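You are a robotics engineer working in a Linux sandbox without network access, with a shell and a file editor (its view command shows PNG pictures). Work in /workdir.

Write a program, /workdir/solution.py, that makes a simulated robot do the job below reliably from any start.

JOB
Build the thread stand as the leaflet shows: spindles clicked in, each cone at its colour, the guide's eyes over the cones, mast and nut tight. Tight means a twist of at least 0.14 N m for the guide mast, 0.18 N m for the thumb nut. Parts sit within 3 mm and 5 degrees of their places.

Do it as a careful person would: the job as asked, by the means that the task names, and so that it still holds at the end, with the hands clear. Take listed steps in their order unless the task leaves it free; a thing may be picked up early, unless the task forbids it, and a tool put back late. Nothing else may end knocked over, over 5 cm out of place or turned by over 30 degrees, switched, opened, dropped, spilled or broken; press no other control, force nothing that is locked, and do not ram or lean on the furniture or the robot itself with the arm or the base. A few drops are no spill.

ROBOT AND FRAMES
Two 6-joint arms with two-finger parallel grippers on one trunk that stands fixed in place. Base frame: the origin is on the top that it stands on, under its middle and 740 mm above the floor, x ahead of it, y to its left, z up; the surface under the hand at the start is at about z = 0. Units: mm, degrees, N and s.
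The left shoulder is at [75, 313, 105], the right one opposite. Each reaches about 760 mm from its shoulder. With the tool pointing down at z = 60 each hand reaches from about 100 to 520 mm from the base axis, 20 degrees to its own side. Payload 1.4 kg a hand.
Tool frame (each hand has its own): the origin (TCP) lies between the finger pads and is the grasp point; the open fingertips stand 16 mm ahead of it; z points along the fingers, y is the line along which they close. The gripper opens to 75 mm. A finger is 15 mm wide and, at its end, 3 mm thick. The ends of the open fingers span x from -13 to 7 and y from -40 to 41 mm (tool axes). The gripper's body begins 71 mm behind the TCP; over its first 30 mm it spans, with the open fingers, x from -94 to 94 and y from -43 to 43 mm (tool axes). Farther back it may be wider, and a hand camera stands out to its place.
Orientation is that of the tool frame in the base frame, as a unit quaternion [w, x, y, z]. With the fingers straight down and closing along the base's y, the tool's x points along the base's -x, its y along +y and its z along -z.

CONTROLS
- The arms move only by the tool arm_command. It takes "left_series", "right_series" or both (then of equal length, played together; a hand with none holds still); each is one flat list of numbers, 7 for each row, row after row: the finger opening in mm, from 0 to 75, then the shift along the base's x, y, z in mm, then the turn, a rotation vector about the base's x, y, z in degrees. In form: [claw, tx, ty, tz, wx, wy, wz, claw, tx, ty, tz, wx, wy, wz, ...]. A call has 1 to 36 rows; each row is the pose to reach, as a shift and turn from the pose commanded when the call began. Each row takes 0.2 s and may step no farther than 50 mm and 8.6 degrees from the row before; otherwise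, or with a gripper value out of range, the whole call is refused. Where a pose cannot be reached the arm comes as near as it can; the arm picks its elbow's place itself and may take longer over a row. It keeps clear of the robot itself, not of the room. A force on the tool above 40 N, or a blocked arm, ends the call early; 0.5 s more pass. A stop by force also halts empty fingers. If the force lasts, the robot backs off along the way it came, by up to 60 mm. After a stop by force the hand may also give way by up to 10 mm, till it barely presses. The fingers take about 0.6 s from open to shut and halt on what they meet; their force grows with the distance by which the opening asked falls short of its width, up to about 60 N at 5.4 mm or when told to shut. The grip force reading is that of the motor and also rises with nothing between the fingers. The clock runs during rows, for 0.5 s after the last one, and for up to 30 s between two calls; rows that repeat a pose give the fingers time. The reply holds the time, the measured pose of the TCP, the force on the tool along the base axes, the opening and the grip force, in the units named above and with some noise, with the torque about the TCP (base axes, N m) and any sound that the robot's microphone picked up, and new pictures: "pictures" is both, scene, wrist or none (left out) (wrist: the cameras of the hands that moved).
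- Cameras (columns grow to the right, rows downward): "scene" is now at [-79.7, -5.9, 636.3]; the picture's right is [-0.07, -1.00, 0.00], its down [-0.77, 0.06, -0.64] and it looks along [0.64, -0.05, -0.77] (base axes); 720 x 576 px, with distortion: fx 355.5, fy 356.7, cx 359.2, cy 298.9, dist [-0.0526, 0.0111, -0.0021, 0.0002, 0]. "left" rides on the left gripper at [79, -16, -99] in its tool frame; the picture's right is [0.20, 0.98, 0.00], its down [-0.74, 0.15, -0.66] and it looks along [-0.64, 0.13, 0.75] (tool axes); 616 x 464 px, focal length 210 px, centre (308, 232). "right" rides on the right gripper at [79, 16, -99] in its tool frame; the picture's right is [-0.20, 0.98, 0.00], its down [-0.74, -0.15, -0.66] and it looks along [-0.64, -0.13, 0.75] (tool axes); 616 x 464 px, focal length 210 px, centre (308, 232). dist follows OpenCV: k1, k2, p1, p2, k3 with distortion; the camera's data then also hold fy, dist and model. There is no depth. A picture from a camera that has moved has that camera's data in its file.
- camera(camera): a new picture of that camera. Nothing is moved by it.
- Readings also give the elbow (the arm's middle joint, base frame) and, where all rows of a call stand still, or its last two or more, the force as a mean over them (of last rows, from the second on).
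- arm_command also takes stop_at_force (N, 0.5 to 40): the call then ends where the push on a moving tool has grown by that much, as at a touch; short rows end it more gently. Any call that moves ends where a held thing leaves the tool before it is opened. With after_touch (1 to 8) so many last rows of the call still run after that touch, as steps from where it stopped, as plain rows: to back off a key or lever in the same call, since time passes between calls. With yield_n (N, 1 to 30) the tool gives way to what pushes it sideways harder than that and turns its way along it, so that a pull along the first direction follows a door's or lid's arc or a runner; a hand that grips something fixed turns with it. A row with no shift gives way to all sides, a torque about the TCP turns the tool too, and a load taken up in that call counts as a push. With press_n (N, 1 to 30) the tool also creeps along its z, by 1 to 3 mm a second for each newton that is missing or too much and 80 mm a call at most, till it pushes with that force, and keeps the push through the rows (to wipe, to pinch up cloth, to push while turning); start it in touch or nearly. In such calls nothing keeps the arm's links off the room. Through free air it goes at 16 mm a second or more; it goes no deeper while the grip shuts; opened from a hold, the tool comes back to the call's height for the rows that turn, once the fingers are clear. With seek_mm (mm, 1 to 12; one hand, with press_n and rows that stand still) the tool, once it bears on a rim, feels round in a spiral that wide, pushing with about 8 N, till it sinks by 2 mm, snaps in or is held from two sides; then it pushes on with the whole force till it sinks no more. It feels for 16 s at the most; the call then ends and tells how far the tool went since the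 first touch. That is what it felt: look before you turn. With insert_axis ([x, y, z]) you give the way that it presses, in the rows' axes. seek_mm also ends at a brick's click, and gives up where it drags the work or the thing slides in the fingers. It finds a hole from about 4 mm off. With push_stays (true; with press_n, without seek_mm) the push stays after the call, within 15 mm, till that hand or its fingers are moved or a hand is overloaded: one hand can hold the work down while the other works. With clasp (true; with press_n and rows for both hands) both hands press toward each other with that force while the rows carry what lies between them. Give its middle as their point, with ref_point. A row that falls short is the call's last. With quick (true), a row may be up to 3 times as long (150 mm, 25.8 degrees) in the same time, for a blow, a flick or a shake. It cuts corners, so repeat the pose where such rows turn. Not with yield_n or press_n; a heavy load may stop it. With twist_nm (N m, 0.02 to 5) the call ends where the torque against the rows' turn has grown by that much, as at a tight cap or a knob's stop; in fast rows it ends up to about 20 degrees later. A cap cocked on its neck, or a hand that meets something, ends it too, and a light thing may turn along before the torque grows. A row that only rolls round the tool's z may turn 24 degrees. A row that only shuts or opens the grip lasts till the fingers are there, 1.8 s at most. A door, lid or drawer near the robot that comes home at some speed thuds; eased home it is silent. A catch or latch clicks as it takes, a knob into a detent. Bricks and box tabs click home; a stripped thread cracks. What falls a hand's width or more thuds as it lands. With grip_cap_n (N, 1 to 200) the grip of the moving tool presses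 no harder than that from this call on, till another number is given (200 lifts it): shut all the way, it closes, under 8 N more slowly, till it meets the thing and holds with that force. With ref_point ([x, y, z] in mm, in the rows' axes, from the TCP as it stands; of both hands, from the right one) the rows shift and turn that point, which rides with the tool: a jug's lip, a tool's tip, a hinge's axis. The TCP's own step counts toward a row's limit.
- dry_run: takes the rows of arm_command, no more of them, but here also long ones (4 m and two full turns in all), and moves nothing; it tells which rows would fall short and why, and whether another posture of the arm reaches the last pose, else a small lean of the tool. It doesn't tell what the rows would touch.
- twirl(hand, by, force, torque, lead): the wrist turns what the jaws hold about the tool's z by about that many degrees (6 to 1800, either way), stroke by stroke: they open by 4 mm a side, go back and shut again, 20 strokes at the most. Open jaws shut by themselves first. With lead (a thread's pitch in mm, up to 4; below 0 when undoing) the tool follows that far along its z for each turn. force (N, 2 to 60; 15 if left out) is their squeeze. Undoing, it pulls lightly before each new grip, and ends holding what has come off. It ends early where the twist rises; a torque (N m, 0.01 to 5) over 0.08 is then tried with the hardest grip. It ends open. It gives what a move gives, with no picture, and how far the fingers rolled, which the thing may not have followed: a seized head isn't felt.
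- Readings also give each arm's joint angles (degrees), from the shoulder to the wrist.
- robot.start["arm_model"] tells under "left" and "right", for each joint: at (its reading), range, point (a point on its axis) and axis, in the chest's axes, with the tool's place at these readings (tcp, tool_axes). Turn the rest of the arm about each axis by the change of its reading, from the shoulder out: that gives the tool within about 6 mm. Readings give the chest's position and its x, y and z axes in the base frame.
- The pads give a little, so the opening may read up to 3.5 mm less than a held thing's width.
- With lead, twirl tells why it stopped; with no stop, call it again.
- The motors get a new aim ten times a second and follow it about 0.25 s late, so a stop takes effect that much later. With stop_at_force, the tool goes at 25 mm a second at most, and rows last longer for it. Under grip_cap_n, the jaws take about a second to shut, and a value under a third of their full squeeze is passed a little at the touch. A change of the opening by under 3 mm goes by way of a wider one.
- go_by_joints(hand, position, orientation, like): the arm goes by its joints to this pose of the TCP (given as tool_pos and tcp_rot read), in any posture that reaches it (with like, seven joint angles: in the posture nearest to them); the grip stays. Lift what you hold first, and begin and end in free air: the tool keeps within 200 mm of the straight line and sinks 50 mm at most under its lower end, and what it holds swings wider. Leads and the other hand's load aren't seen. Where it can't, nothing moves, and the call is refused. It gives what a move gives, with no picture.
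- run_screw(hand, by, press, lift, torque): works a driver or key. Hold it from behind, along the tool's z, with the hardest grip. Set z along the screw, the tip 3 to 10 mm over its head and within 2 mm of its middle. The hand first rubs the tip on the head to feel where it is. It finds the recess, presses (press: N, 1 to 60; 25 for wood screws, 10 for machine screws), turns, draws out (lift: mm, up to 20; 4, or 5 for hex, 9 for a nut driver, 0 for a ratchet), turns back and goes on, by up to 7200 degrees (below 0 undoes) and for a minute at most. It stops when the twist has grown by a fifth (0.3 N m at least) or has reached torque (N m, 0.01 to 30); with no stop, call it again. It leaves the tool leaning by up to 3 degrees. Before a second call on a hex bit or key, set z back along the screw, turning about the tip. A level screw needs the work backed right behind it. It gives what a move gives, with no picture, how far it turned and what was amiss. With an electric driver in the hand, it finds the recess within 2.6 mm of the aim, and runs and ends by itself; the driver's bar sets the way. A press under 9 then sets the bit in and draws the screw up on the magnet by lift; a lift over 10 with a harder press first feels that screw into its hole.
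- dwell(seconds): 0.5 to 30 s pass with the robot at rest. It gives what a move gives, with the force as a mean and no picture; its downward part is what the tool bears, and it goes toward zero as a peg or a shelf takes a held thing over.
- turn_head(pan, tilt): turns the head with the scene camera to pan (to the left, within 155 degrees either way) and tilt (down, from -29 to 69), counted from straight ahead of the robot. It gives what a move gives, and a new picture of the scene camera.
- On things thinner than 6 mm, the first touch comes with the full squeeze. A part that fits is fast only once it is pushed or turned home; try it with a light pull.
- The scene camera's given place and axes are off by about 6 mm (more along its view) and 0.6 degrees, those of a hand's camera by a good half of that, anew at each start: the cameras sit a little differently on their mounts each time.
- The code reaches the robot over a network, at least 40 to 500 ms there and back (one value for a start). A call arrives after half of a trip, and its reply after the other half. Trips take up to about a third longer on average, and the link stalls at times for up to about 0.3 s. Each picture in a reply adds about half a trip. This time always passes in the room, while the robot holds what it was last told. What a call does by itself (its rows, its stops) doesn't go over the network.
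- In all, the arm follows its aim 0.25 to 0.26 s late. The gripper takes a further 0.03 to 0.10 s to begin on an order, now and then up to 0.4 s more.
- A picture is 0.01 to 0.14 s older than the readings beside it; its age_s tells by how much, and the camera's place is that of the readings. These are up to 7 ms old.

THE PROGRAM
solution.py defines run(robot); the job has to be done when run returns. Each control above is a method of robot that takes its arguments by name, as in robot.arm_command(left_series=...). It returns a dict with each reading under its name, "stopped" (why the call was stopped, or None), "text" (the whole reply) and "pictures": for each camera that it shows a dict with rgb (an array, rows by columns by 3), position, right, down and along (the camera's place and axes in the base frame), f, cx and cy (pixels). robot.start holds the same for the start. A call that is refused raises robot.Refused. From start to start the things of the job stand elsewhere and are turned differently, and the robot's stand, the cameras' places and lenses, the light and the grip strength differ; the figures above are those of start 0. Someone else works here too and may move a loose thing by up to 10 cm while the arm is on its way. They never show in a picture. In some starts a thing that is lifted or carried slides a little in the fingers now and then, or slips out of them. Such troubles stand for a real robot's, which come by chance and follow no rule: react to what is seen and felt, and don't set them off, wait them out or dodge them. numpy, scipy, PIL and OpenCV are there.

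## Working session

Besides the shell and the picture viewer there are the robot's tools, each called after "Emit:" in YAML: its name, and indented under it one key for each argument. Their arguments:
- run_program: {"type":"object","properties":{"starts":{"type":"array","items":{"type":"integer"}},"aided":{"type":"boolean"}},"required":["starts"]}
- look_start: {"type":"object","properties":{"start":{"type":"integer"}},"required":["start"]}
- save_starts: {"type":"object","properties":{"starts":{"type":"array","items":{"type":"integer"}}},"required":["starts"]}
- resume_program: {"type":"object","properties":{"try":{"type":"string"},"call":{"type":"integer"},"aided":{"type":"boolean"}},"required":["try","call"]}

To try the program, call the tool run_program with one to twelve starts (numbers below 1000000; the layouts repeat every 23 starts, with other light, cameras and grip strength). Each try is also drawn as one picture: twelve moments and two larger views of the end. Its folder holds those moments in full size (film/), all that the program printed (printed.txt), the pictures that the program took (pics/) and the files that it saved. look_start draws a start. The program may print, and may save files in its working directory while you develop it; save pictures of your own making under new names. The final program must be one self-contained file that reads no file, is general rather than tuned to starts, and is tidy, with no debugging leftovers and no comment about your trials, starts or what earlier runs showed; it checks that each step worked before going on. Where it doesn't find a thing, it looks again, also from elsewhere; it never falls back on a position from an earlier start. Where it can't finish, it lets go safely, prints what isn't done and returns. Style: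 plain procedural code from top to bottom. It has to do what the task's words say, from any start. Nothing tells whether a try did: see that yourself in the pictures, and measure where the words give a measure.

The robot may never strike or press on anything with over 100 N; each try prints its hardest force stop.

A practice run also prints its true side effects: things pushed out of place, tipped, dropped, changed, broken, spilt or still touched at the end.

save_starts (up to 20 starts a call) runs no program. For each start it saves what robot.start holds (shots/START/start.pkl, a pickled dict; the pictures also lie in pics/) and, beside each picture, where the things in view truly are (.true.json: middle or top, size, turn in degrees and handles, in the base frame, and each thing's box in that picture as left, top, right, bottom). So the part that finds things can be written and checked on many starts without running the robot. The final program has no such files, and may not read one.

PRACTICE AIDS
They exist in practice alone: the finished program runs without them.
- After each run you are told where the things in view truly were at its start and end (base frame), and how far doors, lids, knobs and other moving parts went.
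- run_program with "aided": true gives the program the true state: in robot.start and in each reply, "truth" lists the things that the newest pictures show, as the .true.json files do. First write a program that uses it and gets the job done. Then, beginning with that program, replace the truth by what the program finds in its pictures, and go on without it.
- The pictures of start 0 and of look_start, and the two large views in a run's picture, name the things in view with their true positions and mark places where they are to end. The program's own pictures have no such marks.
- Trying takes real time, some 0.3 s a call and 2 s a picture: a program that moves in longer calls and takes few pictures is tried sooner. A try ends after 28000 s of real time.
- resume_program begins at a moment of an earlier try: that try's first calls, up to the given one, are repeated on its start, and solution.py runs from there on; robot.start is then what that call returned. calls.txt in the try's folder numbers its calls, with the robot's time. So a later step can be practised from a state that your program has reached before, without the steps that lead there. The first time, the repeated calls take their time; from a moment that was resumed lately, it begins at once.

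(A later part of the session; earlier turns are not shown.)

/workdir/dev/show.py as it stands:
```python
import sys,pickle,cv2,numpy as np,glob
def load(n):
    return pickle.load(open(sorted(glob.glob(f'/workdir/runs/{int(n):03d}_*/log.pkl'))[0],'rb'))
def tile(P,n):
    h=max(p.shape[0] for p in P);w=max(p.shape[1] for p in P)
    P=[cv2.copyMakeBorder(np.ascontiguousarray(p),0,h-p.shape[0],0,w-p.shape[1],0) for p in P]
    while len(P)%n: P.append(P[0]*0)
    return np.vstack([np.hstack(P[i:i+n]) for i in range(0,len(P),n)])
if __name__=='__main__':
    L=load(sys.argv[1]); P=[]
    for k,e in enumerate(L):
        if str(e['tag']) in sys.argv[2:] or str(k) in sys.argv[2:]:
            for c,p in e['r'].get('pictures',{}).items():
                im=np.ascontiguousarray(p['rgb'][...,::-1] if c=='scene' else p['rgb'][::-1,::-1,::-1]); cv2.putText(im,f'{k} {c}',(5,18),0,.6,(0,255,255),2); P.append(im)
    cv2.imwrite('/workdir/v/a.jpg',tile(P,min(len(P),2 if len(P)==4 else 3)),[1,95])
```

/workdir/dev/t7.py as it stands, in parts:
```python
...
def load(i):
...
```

```bash
cd /workdir; cat src/p8*.py
```

```text
# ------------------------------------------------------------------ picking up

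def miss_of(pose, goal):
    """The shift and turn from a pose to a goal."""
    return np.r_[goal[0] - pose[0], turn_vector(goal[1] @ pose[1].T)]


def settle(hand, pose_of, goal, spread, tries=5):
    """Nudges the arm until a pose that rides with the tool is within a spread of its goal. Returns the distance left."""
    allowed = np.diag(1 / spread)
    for _ in range(tries):
        miss = miss_of(pose_of(), goal)
        dbg("   miss", miss[:3], miss[3:] / DEG)
        if norm(allowed @ miss) < 1:
            break
        nudge(hand, pose_of()[0], miss, allowed)
    return norm(pose_of()[0] - goal[0])


def shift(hand, goal, speed=0.5, learn=True):
    follow(hand, straight(hand, goal, speed), learn)


def note_grasp(hand, name):
    """The part now rides with the hand, and the shut fingers have centred it between them."""
    hand_over(name, hand)
    doubt(name, np.r_[0.7, 2.5, 0.7, np.array([2, 1.2, 2]) * DEG])
    PARTS[name]["handled"] = True

    def pinched():
        return chain(own_pose(name), (GRIPS[PARTS[name]["kind"]]["height"] * UP, np.eye(3)))
    rates, (place, axes) = sensitivity(pinched, [name]), pinched()
    rows = np.array([rates[1], np.cross(axes[:, 2], [0, 1, 0]) @ rates[3:]])
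    information = np.diag(1 / np.array([0.3, 0.4 * DEG]) ** 2)
    fuse(rows, information, -information @ [place[1], axes[1, 2]])


def grasp(hand, name, grip):
    """Goes to a part, makes sure that it is there, and shuts the fingers on it."""
    kind, arm = PARTS[name]["kind"], ARMS[hand]

    def aim():
        return chain(part_pose(name), grip)
    arm["failed"].append(aim())
    park(OTHER[hand])
    arm["grip"] = GRIPS[kind]["opening"]
    travel(hand, joints_for(hand, raised(aim(), GRIPS[kind]["rise"])))
    view = look(hand, name, reach=280)
    if view["seen"][name] is False:
        raise Trouble(f"the {kind} is not where it was")
    find_missing(view, [other for other, seen in view["seen"].items() if seen is False])
    if room_for(hand)(joints_for(hand, raised(aim(), 15))) < -4:
        raise Trouble(f"something is in the way to the {kind}")
    shift(hand, raised(aim(), 3), 0.3)
    if look(hand, name, reach=0)["seen"][name] is False:
        raise Trouble(f"the {kind} is not between the fingers")
    if settle(hand, lambda: tool_pose(hand), aim(), pose_spread(1.2, 1.2, 1.5, 4)) > 5:
        raise Trouble(f"the fingers don't get to the {kind}")
    set_grip(hand, 0)
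    dbg("gap", arm["gap"], miss_of(tool_pose(hand), aim())[:3])
    if abs(arm["gap"] + 1.5 - GRIPS[kind]["width"]) > 5:
        raise Trouble(f"the fingers missed the {kind}")
    arm["failed"].pop()
    note_grasp(hand, name)


def check_hold(hand, *also):
    """Makes sure that the part is still in the fingers, and sees how it lies there."""
    name = held_by(hand)
    before = own_pose(name)  # dbg
    if ARMS[hand]["gap"] < 3:
        raise Trouble(f"the {PARTS[name]['kind']} slipped out of the fingers")
    view = look(hand, name, *also, reach=0)
    if not view["seen"][name] and measure(view, name, 0.55, 3.5 * looseness(name)) is False:
        raise Trouble(f"the {PARTS[name]['kind']} has shifted in the fingers")
    dbg("  held", ARMS[hand]["gap"], miss_of(before, own_pose(name)) / np.r_[1, 1, 1, DEG, DEG, DEG])


def pick(hand, name, grip):
    grasp(hand, name, grip)
    shift(hand, raised(tool_pose(hand), GRIPS[PARTS[name]["kind"]]["rise"]), 0.3)
    check_hold(hand)


# ------------------------------------------------------------------ setting down

def carrying(hand, goal):
    """The tool's pose that brings the held part to a pose."""
    return chain(goal, invert(own_pose(held_by(hand))))


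def height_over(name, seat):
    return (part_pose(name)[0] - seat_pose(seat)[0])[2]


def off_axis(name, seat):
    return norm((part_pose(name)[0] - seat_pose(seat)[0])[:2])


def bring_over(hand, name, seat):
    """Carries the held part over its seat. Returns the spin that it is to have there."""
    kind = PARTS[name]["kind"]
    costs = place_costs(hand, kind, invert(own_pose(name)), seat, surroundings(name))
    spin = min(costs, key=costs.get)
    if costs[spin] == np.inf:
        raise Trouble(f"the {kind} is held so that it can't be set in place")
    travel(hand, joints_for(hand, carrying(hand, seat_pose(seat, seat["entry"] + 15, spin))))
    return spin


def insert(hand, name, seat):
    """Brings the held part to its seat and lowers it into the hole or onto the pin."""
    kind, entry, spin = PARTS[name]["kind"], seat["entry"], bring_over(hand, name, seat)
    spread = (pose_spread(0.6, 2.5, 1.5, 1.5) if kind == "guide" else
              pose_spread(0.6, 2.5, 1, 10) if kind in ("mast", "spindle", "nut") else pose_spread(1.1, 3, 2, 10))
    below = ["plate"] + [other for other, part in PARTS.items() if part["holder"] == "plate" and off_axis(other, seat) < 10]
    check_hold(hand, *below)
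    for attempt in range(10):
        shift(hand, carrying(hand, seat_pose(seat, entry + 4, spin)), 0.2)
        check_hold(hand, *below)
        place, axes = seat_pose(seat, entry, spin)
        goal = place + 0.6 * np.sqrt(max(attempt - 1, 0)) * rot_z(2.4 * attempt)[:, 0], axes
        settle(hand, lambda: part_pose(name), raised(goal, 3), spread * (1 + (kind in COLOURS)))
        for push in (8, 14):
            shift(hand, carrying(hand, raised(goal, -push)), 0.08, learn=False)
            dbg("  lowered", miss_of(seat_pose(seat, entry), part_pose(name))[:3], ARMS[hand]["force"])
            if height_over(name, seat) < entry - 3.2:
                check_hold(hand, *below)
                dbg("  lowered", miss_of(seat_pose(seat, entry), part_pose(name))[:3], lean(part_pose(name)) / DEG)
                if height_over(name, seat) < entry - 2.5 and off_axis(name, seat) < 5:
                    return
    raise Trouble(f"the {kind} does not go on")


def lower(hand, name, seat, height, speed):
    """Takes the held part down its pin to a height over its seat. Returns the pose that it is to have there."""
    spin = heading(seat_pose(seat)[1].T @ part_pose(name)[1])
    goal = seat_pose(seat, height, spin - wrap(spin, np.pi / 2) * (name == "guide" and seat["base"] == "plate"))
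    shift(hand, carrying(hand, goal), speed, learn=False)
    return goal


def withdraw(hand, height):
    joints = ARMS[hand]["joints"]
    follow(hand, paced(hand, [lifted(hand, joints, part) for part in np.linspace(0, height, 6)], 0.4))


def let_go(hand, name, holder):
    """Opens the fingers and draws them up, clear of the part."""
    grip = GRIPS[PARTS[name]["kind"]]
    if PARTS[name]["holder"] == hand:
        hand_over(name, holder)
    set_grip(hand, min(grip["width"] + 18, 75))
    withdraw(hand, grip["rise"])


def set_down(hand, name, seat):
    """Sets the held part on the table."""
    bring_over(hand, name, seat)
    check_hold(hand)
    settle(hand, lambda: part_pose(name), lower(hand, name, seat, 5, 0.2), pose_spread(5, 2, 1.5, 10))
    lower(hand, name, seat, -3, 0.08)
    hand_over(name, None)
    place, spin = part_pose(name)[0], heading(seat["pose"][1].T @ part_pose(name)[1])
    set_part(name, PARTS[name]["kind"], (np.r_[place[:2], seat["pose"][0][2]], seat_pose(seat, 0, spin)[1]),
             pose_spread(4, 0.1, 0.1, 3))
    let_go(hand, name, None)
    if look(hand, name, reach=220)["seen"][name] is False:
        raise Trouble(f"the {PARTS[name]['kind']} did not stay as it was set down")


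# ------------------------------------------------------------------ fastening

def inspect(hand, name, seat):
    """Sees how a part sits that was let go on its pin or in its hole."""
    kind = PARTS[name]["kind"]
    spread = pose_spread(0.2, 2, 0.4, 0) if kind in ("mast", "spindle", "nut") else pose_spread(1, 3, 1, 3)
    set_part(name, kind, spun(seat["pose"], heading(own_pose(name)[1])), spread, "plate")
    view = look(hand, "plate", name, reach=220)
    seen = view["seen"][name]
    if not seen:
        seen = measure(view, name, 0.6, pose_spread(1, 30, 4, 3))
    dbg("PLACED", name, view["seen"][name], seen, own_pose(name)[0] - seat["pose"][0], lean(own_pose(name)) / DEG, wrap(heading(own_pose(name)[1]), np.pi / 2) / DEG)
    if seen is False:
        hand_over(name, None)
        raise Trouble(f"the {kind} is not in its place")
    if not sits_well(name, seat):
        raise Trouble(f"the {kind} does not sit well")


def sits_well(name, seat):
    askew = name == "guide" and abs(wrap(heading(own_pose(name)[1]), np.pi / 2)) > 2 * DEG
    return norm(own_pose(name)[0] - seat["pose"][0]) < 2.5 and lean(own_pose(name)) < 3.5 * DEG and not askew


def press(hand, point, force):
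    """Presses straight down at a point for a moment."""
    joints = ARMS[hand]["joints"]
    way = np.linalg.solve(jacobian(hand, joints, point), np.r_[-UP, 0, 0, 0])
    rest, push = joints + leads(hand, joints, way), pushing(hand, joints, point, -force * UP)
    play(hand, [rest + share * push for share in (0.2, 0.4, 0.6, 0.8, 1, 1)])
    dbg("  press", force, ARMS[hand]["force"], miss_of(pose_at(hand, joints), tool_pose(hand))[:3])
    relax(hand)


def click_in(hand, name, seat):
    """Presses a spindle, harder and harder, until it is heard to click."""
    lower(hand, name, seat, 0, 0.08)
    for force in (6, 9, 13, 18):
        press(hand, part_pose(name)[0], force)
        if "snap" in ROBOT["heard"] or "click" in ROBOT["heard"]:
            let_go(hand, name, "plate")
            return
        check_hold(hand, "plate")
    raise Trouble("the spindle does not click in")


def slide_on(hand, name, seat):
    """Takes a part down its pin, well centred, as far as there is room for the hand."""
    if not seat["stop"]:
        goal = lower(hand, name, seat, 6, 0.2)
        check_hold(hand, "plate")
        settle(hand, lambda: part_pose(name), goal, pose_spread(0.9, 3, 1.5, 1 if name == "guide" else 10), 3)
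    lower(hand, name, seat, seat["stop"] - 2, 0.15)
    dbg("  down", miss_of(seat_pose(seat, seat["stop"]), part_pose(name))[:3], ARMS[hand]["force"])
    let_go(hand, name, "plate")


def holds_twist(hand, point):
    """Whether the gripped part stands firm against a steady clockwise twist well above the one asked for."""
    joints = ARMS[hand]["joints"]
    way = np.linalg.solve(jacobian(hand, joints, point), np.r_[0, 0, 0, -UP])
    for torque in (0.35, 0.5, 0.65):
        rest, twist = joints + leads(hand, joints, way), pushing(hand, joints, point, 0 * UP, -torque * UP)
        play(hand, [rest + 0.7 * twist] + [rest + twist] * 3)
        dbg("  twist", torque, ARMS[hand]["torque"], ARMS[hand]["force"], miss_of(pose_at(hand, joints), tool_pose(hand))[5] / DEG)
        firm = ARMS[hand]["torque"][2] > 0.38
        if firm:
            break
    relax(hand)
    return firm


def screw_on(hand, name, seat):
    """Turns a part down its thread, stroke by stroke, until it is tight."""
    kind = PARTS[name]["kind"]
    lower(hand, name, seat, max(height_over(name, seat) - 6, 0), 0.08)
    grip, middle = invert(own_pose(name)), bearing(hand, seat_pose(seat)[0])
    grip = chain((np.zeros(3), rot_z(np.arctan2(grip[1][0, 1], grip[1][1, 1]))), grip)
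    set_part(name, kind, raised(seat["pose"], height_over(name, seat)), pose_spread(0.2, 1.5, 0.2, 0), "plate")

    def joints_at(angle):
        return joints_for(hand, chain((part_pose(name)[0], rot_z(angle)), grip))

    def arc(end, speed):
        across = tool_pose(hand)[1][:, 1]
        now = middle + wrap(np.arctan2(-across[0], across[1]) - middle)
        return paced(hand, [joints_at(angle) for angle in np.linspace(now, end, 30)], speed)

    def end_of_arc(step):
        angle, world = middle, surroundings(name)
        while abs(angle - middle) < 80 * DEG and joint_margin(joints_at(angle + step)) > 5 * DEG and stance_cost(
                hand, pose_at(hand, joints_at(angle + step)), GRIPS[kind]["opening"], 0, world) < 9:
            angle += step
        return angle
    first, last = end_of_arc(2 * DEG), end_of_arc(-2 * DEG)
    dbg("screw", height_over(name, seat), first / DEG, last / DEG)
    set_grip(hand, 0, 20)
    for stroke in range(45):
        place, near_end = part_pose(name)[0], height_over(name, seat) < 1.8
        path = arc(last, 0.6 if near_end else 0.9)
        commands = [command + pushing(hand, joints, place, -2 * UP) for command, joints in zip(led(hand, path), path)]
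        stopped = play(hand, commands + [commands[-1], path[-1] + ARMS[hand]["ease"]], twist_nm=0.25)["stopped"]
        dbg("  stroke", stroke, ARMS[hand]["torque"], miss_of(seat_pose(seat), chain(tool_pose(hand), invert(grip)))[:3], ARMS[hand]["gap"])
        tight = stopped and holds_twist(hand, place)
        set_grip(hand, GRIPS[kind]["width"] + 18)
        doubt(name, pose_spread(0, 0.7, 0, 0))
        if stopped or stroke % 2 == 0:
            look(hand, *(["mast", "guide"] if kind == "nut" else []), name, "plate", reach=0)
            dbg("  height", height_over(name, seat), wrap(heading(own_pose("guide")[1]), np.pi / 2) / DEG)
        if tight and height_over(name, seat) < 2:
            withdraw(hand, GRIPS[kind]["rise"])
            return
        follow(hand, arc(first, 1))
        set_grip(hand, 0, 20)
    raise Trouble(f"the {kind} does not get tight")
```

```bash
cd /workdir; cat src/p9*.py; cat dev/build.sh dev/head.py dev/wrap.py
```

```text
# ------------------------------------------------------------------ the job

def occupant(kind, seat):
    """The part of this kind that is already on the seat's pin or in its hole, if any."""
    return next((name for name, part in PARTS.items() if part["kind"] == kind and part["holder"] and off_axis(name, seat) < 5
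                 and height_over(name, seat) < seat["entry"] - 2.5 and lean(part_pose(name)) < 15 * DEG), None)


def fetch(kind, seat):
    """Brings a part of this kind to the mouth of its seat, if need be by way of a handier place. Returns hand and name."""
    for _ in range(4):
        names = [name for name in PART_KINDS if PART_KINDS[name] == kind and not PARTS.get(name, {}).get("holder")]
        if all(name in missing() and not (name in PARTS and in_rack(name)) for name in names):
            survey()
            if names[0] in missing():
                seek(names[0])
        names = [name for name in names if name not in missing() or (name in PARTS and in_rack(name))]
        if not names:
            raise Trouble(f"no {kind} is to be found")
        plan = next_move(names, seat)
        if plan is NO_PLAN:
            raise Trouble(f"there is no way to get hold of the {kind}")
        hand, name = plan["hand"], plan["name"]
        dbg("PLAN", name, hand, plan["cost"], np.arctan2(-plan["grip"][1][2, 0], -plan["grip"][1][2, 2]) / DEG, part_pose(name)[0], plan["seat"]["pose"][0])
        pick(hand, name, plan["grip"])
        if plan["seat"] is seat:
            ROBOT["heard"] = ""
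            insert(hand, name, seat)
            return hand, name
        set_down(hand, name, plan["seat"])
    raise Trouble(f"the {kind} can't be brought to its place")


def recover(kind, seat):
    """Frees the hands after a step has gone wrong, and looks where everything is."""
    for hand, arm in ARMS.items():
        name = held_by(hand)
        if name:
            set_grip(hand, 0)
        if name and arm["gap"] < 3:
            if name == occupant(kind, seat):
                set_part(name, kind, spun(seat["pose"], heading(part_pose(name)[1])), pose_spread(1, 6, 2, 10), "plate")
            else:
                hand_over(name, None)
                PARTS[name]["misses"] = 3
                snap(hand), snap("scene")  # dbg
        elif name and name == occupant(kind, seat):
            let_go(hand, name, "plate")
        elif name:
            set_down(hand, name, seat_on(None, free_spots(name, part_pose(name)[0])[0]))
        if arm["grip"] == 0:
            set_grip(hand, GRIPS[kind]["opening"])
    survey()


def install(kind, seat, fasten):
    """Puts a part of this kind in its place, and tries again after anything that goes wrong."""
    for attempt in range(6):
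        keep_state(f"{kind} {seat['pose'][0]}")
        try:
            if attempt:
                recover(kind, seat)
            else:
                glance()
            name = occupant(kind, seat)
            if name:
                plan = direct_plan(name, part_pose(name), dict(seat, entry=0))
                if plan is NO_PLAN:
                    raise Trouble(f"there is no way to get hold of the {kind}")
                hand = plan["hand"]
                grasp(hand, name, plan["grip"])
            else:
                hand, name = fetch(kind, seat)
            fasten(hand, name, seat)
            inspect(hand, name, seat)
            return
        except Trouble as trouble:
            print(f"Trying again, as {trouble}.")
            dbg("TROUBLE", trouble)
            if "to be found" in str(trouble): raise  # dbg
    raise Trouble(f"the {kind} could not be put in its place")


def steps():
    """The leaflet's steps, each with what it needs: its parts' kinds and seats, and the way to fasten them."""
    holes = HOLE_OFFSET * CORNERS
    return [("mast", [("mast", seat_on("plate", (0, 0, 0), 13))], screw_on),
            ("spindles", [("spindle", seat_on("plate", hole - 12 * UP, 12)) for hole in holes], click_in),
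            ("felt pads", [("pad", seat_on("plate", hole, 94, 32)) for hole in holes], slide_on),
            ("adapters", [("adapter", seat_on("plate", hole + 10 * UP, 84, 22)) for hole in holes], slide_on),
            ("cones", [(colour, seat_on("plate", hole + 10 * UP, 84))
                       for colour, hole in zip(PARTS["plate"]["colours"], holes)], slide_on),
            ("guide", [("guide", seat_on("plate", 165 * UP, 26))], slide_on),
            ("thumb nut", [("nut", seat_on("plate", 181 * UP, 10))], screw_on)]


def run(robot):
    start_belief()
    start_arms(robot)
    for hand in SIDE:
        park_high(hand)
    survey()
    for hand in SIDE:
        park(OTHER[hand])
        calibrate(hand)
    dbg("missing", missing())
    for title, seats, fasten in steps():
        for kind, seat in hardest_first(seats):
            install(kind, seat, fasten)
    for hand in SIDE:
        park(hand)
    snap("scene")  # dbg
#!/bin/bash
# build.sh [extra files...] : development build with the logging wrapper
cd /workdir; cat dev/head.py src/p*.py "$@" dev/wrap.py > solution.py; python3 -m py_compile solution.py && wc -l solution.py
import os as _os; _os.environ["OMP_NUM_THREADS"]=_os.environ["OPENBLAS_NUM_THREADS"]="1"


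# ---- development wrapper (not part of the final program)
import pickle as _pickle, time as _time, os as _os, traceback as _tb, sys as _sys
np.set_printoptions(suppress=True, linewidth=170, precision=2)
cv2.setNumThreads(1)
_LOG = []
_NOTES = []
def dbg(*a):
    line = f"[{len(_LOG) - 1}] " + " ".join(f"{x:.2f}" if isinstance(x, float) else str(x) for x in a)
    _NOTES.append(line)
    if _os.environ.get("ECHO"): print(line)
    elif not _os.environ.get("REPLAY"): open("dbg.txt", "a").write(line + "\n")
_STATE = ("BELIEF", "PARTS", "ARMS", "WOOD", "RACK_HOLES", "BOXES", "JOB")
def keep_state(tag=""):
    dbg("STATE", tag)
    if not _os.environ.get("REPLAY"):
        _pickle.dump({k: globals()[k] for k in _STATE if k in globals()}, open(f"state_{len(_LOG) - 1}.pkl", "wb"))
        _pickle.dump(_LOG, open("log.pkl", "wb"))
def load_state(blob):
    for k, v in _pickle.loads(blob).items():
        globals()[k].clear()
        (globals()[k].extend if isinstance(v, list) else globals()[k].update)(v)
def _lite(r):
    r = dict(r)
    r["pictures"] = {c: {k: v for k, v in p.items() if k != "rgb"} for c, p in (r.get("pictures") or {}).items()}
    return r
class _Logged:
    def __init__(self, robot):
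        self.robot, self.start, self.Refused = robot, robot.start, robot.Refused
        _LOG.append(dict(name="start", args={}, r=_lite(robot.start)))
    def __getattr__(self, name):
        def call(**k):
            t = _time.time()
            f, who = _sys._getframe(1), []
            while f and f.f_code.co_name != "run": who.append(f.f_code.co_name); f = f.f_back
            e = dict(name=name, args=k, who=who[::-1], cpu=_time.process_time(), cmd={h: a.get("command") for h, a in ARMS.items()}, band={h: np.copy(a.get("band")) for h, a in ARMS.items()})
            try: r = getattr(self.robot, name)(**k)
            except self.Refused as x:
                _LOG.append(dict(e, r=None, refused=str(x))); dbg("REFUSED", name, str(x)[:200]); raise
            _LOG.append(dict(e, r=_lite(r), dt=_time.time() - t))
            if r.get("stopped"): dbg("STOPPED", r["stopped"])
            for line in r["text"].split("\n"):
                if not line.startswith(("clock", "left_", "right_", "chest", "head pan", "left joints", "right joints")) and name != "camera" and line.strip(): dbg("TEXT", line[:200])
            return r
        return call
_run = run
def run(robot):
    t = _time.time()
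    try: _run(_Logged(robot))
    except Exception:
        dbg(_tb.format_exc()); print(_tb.format_exc()[-600:])
    finally:
        keep_state("end"); print("calls", len(_LOG), "cpu", round(_time.process_time()), "real", round(_time.time() - t))
def resume(robot, path):
    load_state(open(path, "rb").read()); ROBOT["robot"] = robot; note_reply(robot.start)
```

```bash
cd /workdir; cat dev/lib.py dev/rp.py dev/smoke.py dev/ed.py dev/crop.py; ls; ls tries* runs* 2>/dev/null | head -30; nproc; free -g
```

```text
import os,sys,glob,pickle,json,time
sys.path.insert(0,'/workdir/dev')
from show import tile
for _f in sorted(glob.glob('/workdir/src/p*.py')): exec(compile(open(_f).read(),_f,'exec'))
def dbg(*a):
    if os.environ.get("ECHO"): print(*a)
    NOTES.append(a)
NOTES=[]
np.set_printoptions(suppress=True,linewidth=190,precision=2)
def ortho(view,name,rgb,w=40,z0=-8,z1=None,s=6,draw=True):
    kind=PARTS[name]['kind'];pose=PARTS[name]['fit']['pose'] if PARTS[name].get('fit') else part_pose(name); eye=camera_pose(view)[0]
    z1=z1 or HEIGHT[kind]+8; c=pose[0]+pose[1][:,2]*(z0+z1)/2
    d=(c-eye)/norm(c-eye); u=np.cross(d,pose[1][:,2]);u/=norm(u); v=np.cross(u,d); hh=max((z1-z0)/2,w*.8)
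    a,b=np.meshgrid(np.arange(-w,w,1/s),np.arange(hh,-hh,-1/s))
    im=cv2.remap(np.ascontiguousarray(rgb[...,::-1]),np.float32(pixels_of(view,c+a[...,None]*u+b[...,None]*v)),None,cv2.INTER_CUBIC); im=(255*(im/255)**.7).astype(np.uint8)
    if draw:
      for X in outline(view,kind,pose,standing_frusta(name))[0]:
        r=X-eye; Y=eye+r*((c-eye)@d)/(r@d)-c; cv2.circle(im,(int((Y@u+w)*s+.5),int((hh-Y@v)*s+.5)),1,(255,0,255),-1)
    return im
def overlay(view,rgb,names=None,s=1):
    im=np.ascontiguousarray(rgb[...,::-1]).copy(); im[cv2.Canny(view['hidden'].astype(np.uint8)*255,50,100)>0]=(255,255,0); im=cv2.resize(im,None,fx=s,fy=s,interpolation=cv2.INTER_CUBIC)
    for n in names or PARTS:
        X=outline(view,PARTS[n]['kind'],part_pose(n),standing_frusta(n))[0]
        for u,v in ((pixels_of(view,X)+.5)*s).astype(int): im[v:v+1+(s>1),u:u+1+(s>1)]=(255,0,255)
    return im if view['camera']=='scene' else np.ascontiguousarray(im[::-1,::-1])
def report():
    sd=np.sqrt(np.diag(BELIEF['cov']))
    for h in SIDE:
        sc=np.r_[np.full(18,1/DEG),1,1,1,np.full(3,1/DEG),1,1,1,np.full(3,1/DEG)]; v=value(h)*sc; s=sd[BELIEF['slots'][h]]*sc
        print(h,'off',v[:6],'flex',v[7:11],'play',v[12:18],'seat',v[18:24],'foot',v[24:],'sd',s[18:21])
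    print('scene',value('scene')*np.r_[1,1,1,np.full(3,1/DEG)],'plate',part_pose('plate')[0],heading(part_pose('plate')[1])/DEG)
"""Replay: rp.replay(run_folder, hook) runs that try's own solution.py (or the given one) on its logged replies."""
import os,sys,glob,pickle,cv2,numpy as np,re
os.environ["REPLAY"]="1"
from show import tile
class Done(BaseException): pass
def folder(f): return glob.glob(f'/workdir/runs/{f}')[0] if '_' in f else glob.glob(f'/workdir/runs/{int(f.split(":")[0]):03d}_start{f.split(":")[1]}')[0]
def pics(d):
    L=pickle.load(open(d+'/log.pkl','rb')); F=sorted(glob.glob(d+'/pics/*.png'),key=lambda f:int(os.path.basename(f).split('_')[0])); F=[f for f in F if not os.path.basename(f).startswith('000')]
    need=[(i,c) for i,e in enumerate(L) if i and e['r'] for c in e['r']['pictures']]
    return L,dict(zip(need,F[-len(need):] if len(F)>len(need) and os.environ.get('TAIL') else F))
class Fake:
    class Refused(Exception): pass
    def __init__(s,d,stop): s.L,s.F=pics(d); s.start=s.L[0]['r']; s.i=0; s.stop=stop
    def __getattr__(s,name):
        def call(**k):
            s.i+=1
            if s.i>=len(s.L) or s.i>s.stop: raise Done
            e=s.L[s.i]
            if e['name']!=name: print('diverged at',s.i,name,e['name']); raise Done
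            if e['r'] is None: raise s.Refused(e['refused'])
            r=dict(e['r']); r['pictures']={c:dict(p,rgb=cv2.imread(s.F[s.i,c])[...,::-1]) for c,p in r['pictures'].items()}
            return r
        return call
def overlay(G,view,names=None,s=1):
    im=np.uint8(view['rgb'][...,::-1]).copy(); im=cv2.resize(im,None,fx=s,fy=s,interpolation=cv2.INTER_CUBIC)
    for n in G['PARTS'] if names is None else names:
        X=G['outline'](view,G['PARTS'][n]['kind'],G['part_pose'](n),G['standing_frusta'](n))[0]
        for u,v in ((G['pixels_of'](view,X)+.5)*s).astype(int): im[v:v+1+(s>2),u:u+1+(s>2)]=(255,0,255)
    return im if view['camera']=='scene' else np.ascontiguousarray(im[::-1,::-1])
def replay(f,stop=10**9,hook=None,src=None):
    d=folder(f); G={}; exec(compile(open(src or d+'/solution.py').read(),'solution.py','exec'),G); R=Fake(d,stop); G['R']=R
    if hook:
        look=G['look']
        def hooked(*a,**k):
            v=look(*a,**k); hook(G,R.i,v); return v
        G['look']=hooked
    try: G['run'](R)
    except Done: pass
    return G
if __name__=='__main__':
    # rp.py raw|fit RUN:START scale idx...
    mode,f,s=sys.argv[1],sys.argv[2],float(sys.argv[3]); want=list(map(int,sys.argv[4:])); P=[]
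    def add(i,im):
        if s>1: h,w=im.shape[:2]; im=np.ascontiguousarray(im[int(h*.3):int(h*.88),int(w*.27):int(w*.73)])
        cv2.putText(im,str(i),(5,18),0,.6,(0,255,255),2); P.append(im)
    if mode=='raw':
        L,F=pics(folder(f))
        for w in want:
            (i,c),p=max(((k,p) for k,p in F.items() if k[0]<=w),key=lambda x:x[0]); im=cv2.resize(cv2.imread(p),None,fx=s,fy=s,interpolation=cv2.INTER_CUBIC); add(i,im if c=='scene' else np.ascontiguousarray(im[::-1,::-1]))
    else: replay(f,max(want),lambda G,i,v: add(i,overlay(G,v,s=s)) if i in want else None)
    cv2.imwrite('/workdir/v/a.jpg',tile(P,min(len(P),2 if len(P)==4 else 3)),[1,92])
"""Kinematic stand-in for the robot: finds Python errors and planning dead ends. smoke.py LAYOUT|RUN:START ..."""
__name__='x'
exec(open('t7.py').read())
import collections
def keep_state(*a): pass
CL=[0,0]
def play(hand,commands,**o):
    arm=ARMS[hand]; arm['command']=commands[-1]; note_joints(hand,commands[-1]-arm['ease']); CL[0]+=1; CL[1]+=.5+.2*len(commands)
    arm['force']=np.zeros(3); arm['torque']=np.array([0,0,.5]); ROBOT['heard']='snap'
    arm['gap']=arm['grip']
    if arm['grip']==0:
        p=tool_pose(hand)[0]; n=min((n for n in PARTS if n!='plate'),key=lambda n:norm(chain(part_pose(n),(GRIPS[PARTS[n]['kind']]['height']*UP,I))[0]-p)); arm['gap']=GRIPS[PARTS[n]['kind']]['width']-1.5
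        if 'twist_nm' in o:
            BELIEF['mean'][BELIEF['slots'][n][2]]-=1; return dict(stopped='torque')
    return dict(stopped=None)
def act(*a,**k): pass
def take_stand(h): pass
def snap(c): return {}
def look(c,*f,reach=0): return dict(seen=collections.defaultdict(lambda:True,plate=True))
def measure(*a,**k): return True
def find_missing(*a): pass
for i in sys.argv[1:]:
    load(i); NOTES.clear(); t0=time.time(); CL[:]=0,0
    for a in ARMS.values(): a.update(command=a['joints'],ease=np.zeros(6),friction=np.ones(6),gap=75)
    PARTS['plate'].setdefault('colours',['red','blue','green','yellow'])
    for h in SIDE: park(OTHER[h]); calibrate(h)
    try:
      for title,seats,fasten in steps():
        for kind,seat in hardest_first(seats):
            if any(p['kind']==kind and not p['holder'] for p in PARTS.values()): install(kind,seat,fasten)
            else: set_part(next(n for n in PART_KINDS if PART_KINDS[n]==kind and n not in PARTS),kind,seat['pose'],pose_spread(1,1,1,1),'plate')
      for h in SIDE: park(h)
    except Trouble as x: print('FAILED',x)
    print(i,CL,'cpu',round(time.time()-t0),'tight travels',[round(n[3]) for n in NOTES if n[0]=='  travel' and n[3]<0],'screw',[round(n[2]-n[3]) for n in NOTES if n[0]=='screw'],[(n[1],round(n[3])) for n in NOTES if n[0]=='PLAN' and n[3]>7])
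def sub(f,a,b):
    import glob
    f=glob.glob(f'/workdir/src/{f}*')[0] if '/' not in f else f
    s=open(f).read(); assert s.count(a)==1,(f,s.count(a),a); open(f,'w').write(s.replace(a,b))
def setfn(f,name,text):
    import glob,re
    f=glob.glob(f'/workdir/src/{f}*')[0]; s=open(f).read()
    m=re.search(r'^def '+name+r'\(.*?(?=\n\n\n|\Z)',s,re.S|re.M); assert m,name
    open(f,'w').write(s[:m.start()]+text.strip('\n')+s[m.end():] if text else s[:m.start()]+s[m.end()+3:])
"""crop.py mode scale x0 y0 x1 y1 cols RUN:START:i,j,k ... (fractions of the upright picture)"""
import sys,cv2,numpy as np
import rp
from show import tile
mode=sys.argv[1]; s=float(sys.argv[2]); x0,y0,x1,y1=map(float,sys.argv[3:7]); P=[]
def add(t,im):
    h,w=im.shape[:2]; im=np.ascontiguousarray(im[int(h*y0):int(h*y1),int(w*x0):int(w*x1)]); cv2.putText(im,t,(5,18),0,.6,(0,255,255),2); P.append(im)
for a in sys.argv[8:]:
    f,want=a.rsplit(':',1); want=list(map(int,want.split(',')))
    if mode=='raw':
        L,F=rp.pics(rp.folder(f))
        for w in want:
            (i,c),p=max(((k,p) for k,p in F.items() if k[0]<=w),key=lambda x:x[0]); im=cv2.resize(cv2.imread(p),None,fx=s,fy=s,interpolation=cv2.INTER_CUBIC); add(f'{f}:{i}',im if c=='scene' else im[::-1,::-1])
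    else: rp.replay(f,max(want),lambda G,i,v: add(f'{f}:{i}',rp.overlay(G,v,s=s)) if i in want else None)
cv2.imwrite('/workdir/v/a.jpg',tile(P,int(sys.argv[7])),[1,92])
__pycache__
dev
pics
runs
shots
solution.py
src
start0
v
runs:
002_start1
004_start0
005_start0
006_start0
007_start0
007_start4
008_start12
008_start14
008_start15
008_start2
008_start4
008_start8
008_start9
009_start0
009_start19
010_start0
011_start0
012_start0
013_start0
014_start0
014_start13
014_start19
014_start9
015_start0
016_start0
017_start47
017_start48
017_start49
017_start52
2
               total        used        free      shared  buff/cache   available
Mem:               3           0           3           0           0           3
Swap:              0           0           0
```

```bash
cd /workdir; cat dev/t7.py; cat dev/t10.py dev/t11.py; ls shots shots/0 shots/0/pics; python3 -c "
import json
for t in json.load(open('shots/0/pics/000_scene.true.json'))if isinstance(json.load(open('shots/0/pics/000_scene.true.json')),list) else json.load(open('shots/0/pics/000_scene.true.json')).items(): print(t)
" | cut -c1-260
```

```text
exec(open('lib.py').read())
L=pickle.load(open('lay.pkl','rb'))
I=np.eye(3)
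def load(i):
    start_belief(); BOXES.clear(); RACK_HOLES.clear()
    if ':' in i:
        from rp import folder
        f=min(glob.glob(folder(i)+'/state_*.pkl'),key=lambda f:int(f.split('_')[-1][:-4]))
        for k,v in pickle.load(open(f,'rb')).items():
            if k in globals(): globals()[k].clear(); (globals()[k].extend if isinstance(v,list) else globals()[k].update)(v)
    else:
        P,B,R=L[int(i)]; BOXES.update(B); RACK_HOLES[:]=R
        for n,(k,p) in P.items(): set_part(n,k,p,pose_spread(1,1,1,1))
        if 'mast' not in PARTS or i=='4': set_part('mast','mast',(np.array([200,P['plate'][1][0][1]-400,0.]),I),pose_spread(1,1,1,1))
    for h in SIDE: ARMS[h].update(joints=PARKED[h],grip=75,failed=[])
def tl(p): return f"{p['hand'][0].upper()}{np.arctan2(-p['grip'][1][2,0],-p['grip'][1][2,2])/DEG:.0f}/{p['cost']:.0f}" if 'grip' in p else 'NONE'
if __name__=='__main__':
  for i in sys.argv[1:]:
    load(i)
    steps=[[('mast',seat_on('plate',[0,0,0],13))]]+[[(k or COLOURS[c],seat_on('plate',56*CORNERS[c]+z*UP,d,s)) for c in range(4)] for k,z,d,s in (('spindle',-12,12,0),('pad',0,94,32),('adapter',10,84,22),(None,10,84,0))]+[[('guide',seat_on('plate',[0,0,165],26))],[('nut',seat_on('plate',[0,0,181],10))]]
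    o=[];t0=time.time()
    for step in steps:
      for k,seat in hardest_first(step):
        names=[n for n in PARTS if PARTS[n]['kind']==k and PARTS[n]['holder'] is None]
        if not names: set_part(f'x{len(PARTS)}',k,seat['pose'],pose_spread(1,1,1,1),'plate'); continue
        s=k[:2]+':'
        for _ in range(3):
            p=next_move(names,seat); s+=tl(p)
            if 'grip' not in p or p['seat'] is seat: break
            s+=f"{part_pose(p['name'])[0][:2].round()}>{p['seat']['pose'][0][:2]}"; set_part(p['name'],k,p['seat']['pose'],pose_spread(1,1,1,1))
        if 'grip' not in p: s+=str(part_pose(names[0])[0][:2].round())
        o.append(s); set_part(p.get('name',names[0]),k,seat['pose'],pose_spread(1,1,1,1),'plate')
    print(i,*[s for s in o if os.environ.get('ALL') or 'NONE' in s or '>' in s or int(s.split('/')[-1])>6],round(time.time()-t0))
__name__='x'
exec(open('t7.py').read())
def diag(hand,pose,opening,rise,world):
    palm = pose[0] - pose[1] @ TOOL - SHOULDER[hand]
    stops = [joints_for(hand, raised(pose, height)) for height in (rise, 0)]
    margin = min(map(joint_margin, stops))/DEG
    balls = [arm_balls(hand, joints, opening) for joints in np.linspace(*stops, int(rise / 70) + 2)]
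    body = gaps_to(np.vstack([group for groups in balls for group in groups[1:4]]), world)
    fingers = gaps_to(np.vstack([groups[4] for groups in balls]), world)
    return np.array([norm(palm[:2])-60,2*(margin-1.5),115-abs(stops[1][0])/DEG,body.min()-4,upper_arm_room(balls[-1][0], world)-4,min(self_room(hand, j, opening) for j in stops)/3-1.3,fingers.min()+2]),stops[1]/DEG
print('palm joint yaw body upper self fingers')
for i,kind,xy in (('2','adapter',(138,246)),('3','pad',(161,287)),('6','pad',(40,139)),('22','pad',(625,373))):
    load(i); name=min((n for n in PARTS if PARTS[n]['kind']==kind),key=lambda n:norm(part_pose(n)[0][:2]-xy)); w=surroundings(*[n for n in PARTS if PARTS[n]['kind'] in ('pad','spindle','mast',kind)])
    print(i,name,part_pose(name)[0],[(n,part_pose(n)[0][:2].round()) for n in PARTS if n!=name and norm(part_pose(n)[0][:2]-xy)<130],BOXES.get('rack',[[0]])[0][0],BOXES['leaflet'][0][0])
    for h in SIDE:
        R=[(t/DEG,s/DEG,*diag(h,chain(part_pose(name),grip_pose(kind,t,s)),GRIPS[kind]['opening'],GRIPS[kind]['rise'],w)) for t in np.arange(-45,60,5)*DEG for s in np.arange(0,360,7.5)*DEG]
        for r in sorted(R,key=lambda r:-r[2].min())[:2]: print('  ',h,round(r[0]),round(r[1]),r[2].round(),r[3].round())
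load('13'); 
for k,z in (('spindle',-12),('pad',0),('adapter',10)):
    for c in range(4): set_part(f'{k} {c}',k,(56*CORNERS[c]+z*UP,I),pose_spread(1,1,1,1),'plate')
set_part('mast','mast',(0*UP,I),pose_spread(1,1,1,1),'plate'); w=surroundings('yellow'); seat=seat_on('plate',56*CORNERS[3]+10*UP,84)
for h in SIDE:
    R=[(t/DEG,s/DEG,*diag(h,chain(seat_pose(seat),grip_pose('yellow',t,s)),57,99,w)) for t in np.arange(-45,90,5)*DEG for s in np.arange(0,360,7.5)*DEG]
    for r in sorted(R,key=lambda r:-r[2].min())[:3]: print('  ',h,round(r[0]),round(r[1]),r[2].round(),r[3].round())
print(tl(next_move(['yellow'],seat)),free_spots('yellow',part_pose('yellow')[0],seat_pose(seat)[0]))
exec(open('lib.py').read())
P=[]
for i in range(23):
    d=pickle.load(open(f'../shots/{i}/start.pkl','rb')); start_belief(); RACK_HOLES.clear(); BOXES.clear(); note_reply(d)
    v=make_view('scene',d['pictures']['scene'])
    if not find_plate(v): print(i,'no plate'); continue
    centre = part_pose("plate")[0]
    grid = np.mgrid[125:500:4, -300:301:10, 0:1].T[0] + [*centre[:2], 0]
    paper = lookup(v["tints"], TINTS.index("grey"), pixels_of(v, grid))
    runs = np.lib.stride_tricks.sliding_window_view(paper, 8, axis=1).min(2) > 0.4
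    feet = grid[np.arange(len(grid)), runs.argmax(1)][runs.any(1)]-centre
    find_leaflet(v); (m,ax),h=BOXES['leaflet']; foot=m-ax@[20,0,150]
    inl=abs((feet+centre-foot)@np.cross(ax[:,1],UP))<10
    print(i,(foot-centre).round(),round(heading(ax)/DEG),feet[inl,1].min().round(),feet[inl,1].max().round(),round(heading(part_pose('plate')[1])/DEG))
shots:
0
1
10
11
12
13
14
15
16
17
18
19
2
20
21
22
23
27
29
3
4
5
6
7
8
9

shots/0:
pics
start.pkl

shots/0/pics:
000_left.json
000_left.png
000_left.true.json
000_right.json
000_right.png
000_right.true.json
000_scene.json
000_scene.png
000_scene.true.json
('time_s', 0.0)
('things', [{'name': 'felt pad', 'centre': [177.0, 162.0, 5.0], 'size': [56.0, 53.0, 10.0], 'yaw': -60.0, 'tilt': 0, 'foot_top_z': [0.0, 10.0], 'box': [243, 399, 275, 431]}, {'name': 'cone adapter', 'centre': [363.0, 368.0, 17.0], 'size': [35.0, 35.0, 34.0], '
```

View /workdir/start0/pics/000_scene.png

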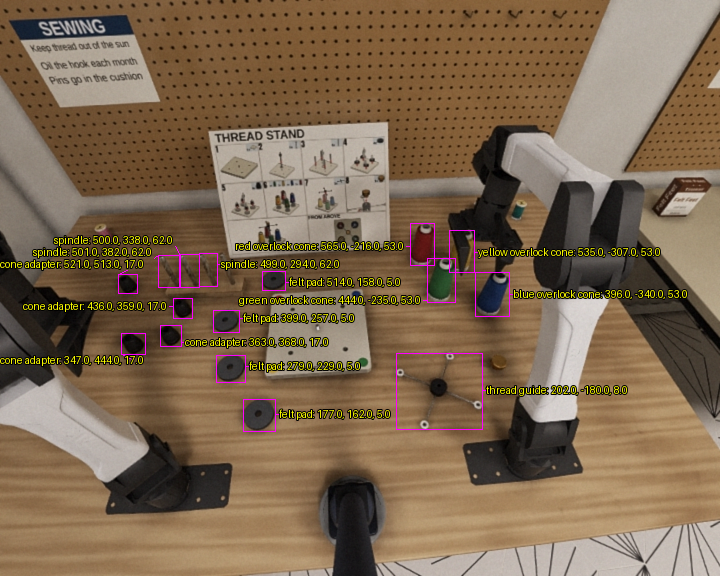

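```bash
cd /workdir/dev; cp -r ../src ../src017; python3 crop.py raw 1.6 0.2 0.2 0.8 0.95 3 17:54:591,593,599 && cp ../v/a.jpg ../v/b.jpg; python3 crop.py raw 2 0.08 0.33 0.62 0.85 2 17:47:870 17:54:660 && cp ../v/a.jpg ../v/c.jpg; grep -n "PLAN spindle\|look" ../runs/017_start49/dbg.txt | sed -n 30,70p | cut -c1-200
```

```text
142:[210]   look left mast:Y(0.90/0.74/0.7/0.4) plate:?()
146:[221]   look left mast:Y(0.90/0.76/0.7/0.3) plate:?()
154:[231]   look left mast:Y(0.82/0.69/0.7/0.2) plate:Y(1.00/0.80/0.2/0.5)
157:[237]   look left mast:Y(0.91/0.74/0.6/0.5) plate:?()
165:[247]   look left mast:Y(0.81/0.68/0.7/0.3) plate:?()
168:[253]   look left mast:Y(0.88/0.76/0.7/0.3) plate:?()
176:[263]   look left mast:Y(0.81/0.69/0.7/0.3) plate:Y(1.00/0.80/0.2/0.6)
184:[273]   look left mast:Y(0.87/0.71/0.7/0.4) plate:Y(1.00/0.80/0.2/0.5)
192:[283]   look left mast:Y(0.87/0.69/0.7/0.6) plate:Y(1.00/0.80/0.2/0.5)
200:[293]   look left mast:Y(0.76/0.68/0.6/1.5) plate:Y(1.00/0.81/0.2/0.6)
208:[303]   look left mast:Y(0.82/0.69/0.7/0.4) plate:Y(1.00/0.79/0.2/0.5)
211:[309]   look left mast:Y(0.89/0.77/0.7/0.7) plate:?()
215:[320]   look left mast:Y(0.88/0.73/0.7/0.3) plate:?()
224:[335]   look left mast:Y(0.79/0.67/0.7/0.4) plate:?()
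228:[346]   look left mast:Y(0.90/0.75/0.7/0.6) plate:?()
236:[356]   look left mast:Y(0.81/0.69/0.6/0.7) plate:?()
239:[362]   look left mast:Y(0.89/0.75/0.7/0.3) plate:?()
244:[370]   look scene plate:Y pad 2:Y guide:Y nut:Y adapter 2:Y pad 0:Y red:Y adapter 3:Y pad 1:Y yellow:Y blue:Y green:Y adapter 0:Y pad 3:Y adapter 1:Y mast:Y spindle 0:Y spindle 1:Y spindle 2:Y sp
246:[374]   look right mast:Y(0.86/0.71/0.6/1.0)
247:[376]   look right mast:Y(0.85/0.66/0.8/1.6)
259:[389]   look right mast:Y(0.90/0.69/0.8/1.5) plate:Y(0.96/0.93/0.5/1.4)
267:[399]   look right mast:Y(0.89/0.69/0.8/1.5) plate:Y(0.95/0.91/0.5/1.0)
275:[409]   look right mast:Y(0.89/0.68/0.8/1.2) plate:Y(0.98/0.95/0.5/0.6)
283:[419]   look right mast:Y(0.91/0.70/0.8/0.9) plate:Y(0.98/0.95/0.5/0.6)
289:[427]   look right mast:Y(0.89/0.68/0.8/1.7) plate:Y(0.99/0.96/0.2/0.9)
291:[429]   look right plate:?() mast:Y(0.85/0.68/0.5/1.4)
295:[430] PLAN spindle 0 left 1.81 50.00 [504.93 254.19   9.04] [ 56.  56. -12.]
298:[436]   look left spindle 0:Y(0.62/0.53/0.8/0.8) spindle 1:Y spindle 2:Y spindle 3:Y
299:[438]   look left spindle 0:Y(0.64/0.59/0.8/1.5)
305:[444]   look left spindle 0:Y(0.77/0.54/0.7/0.7)
308:[447]   look left spindle 0:Y(0.75/0.66/0.7/0.5) plate:Y(0.86/0.57/0.7/0.9)
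310:[449]   look left spindle 0:Y(0.76/0.64/0.7/0.5) plate:Y(0.90/0.54/0.7/0.5)
318:[455]   look left spindle 0:Y(0.74/0.55/0.7/0.6) plate:Y(0.93/0.50/0.7/0.5)
323:[461]   look left plate:Y(0.89/0.59/0.6/0.4) spindle 0:Y(0.77/0.61/1.0/0.3) mast:Y
327:[462] PLAN spindle 1 left 2.63 20.00 [501.31 297.74   8.83] [ 56. -56. -12.]
329:[465]   look left spindle 1:Y(0.64/0.50/0.8/1.0) adapter 3:Y spindle 2:Y spindle 3:Y
330:[467]   look left spindle 1:Y(0.69/0.56/0.8/0.6)
336:[473]   look left spindle 1:Y(0.76/0.58/0.6/1.0)
339:[476]   look left spindle 1:Y(0.78/0.55/0.7/0.9) plate:Y(0.99/0.88/0.3/0.8)
341:[478]   look left spindle 1:Y(0.75/0.47/0.7/0.8) plate:Y(0.98/0.88/0.3/0.3)
350:[487]   look left spindle 1:Y(0.70/0.49/0.7/0.7) plate:Y(0.99/0.89/0.3/0.4)
```

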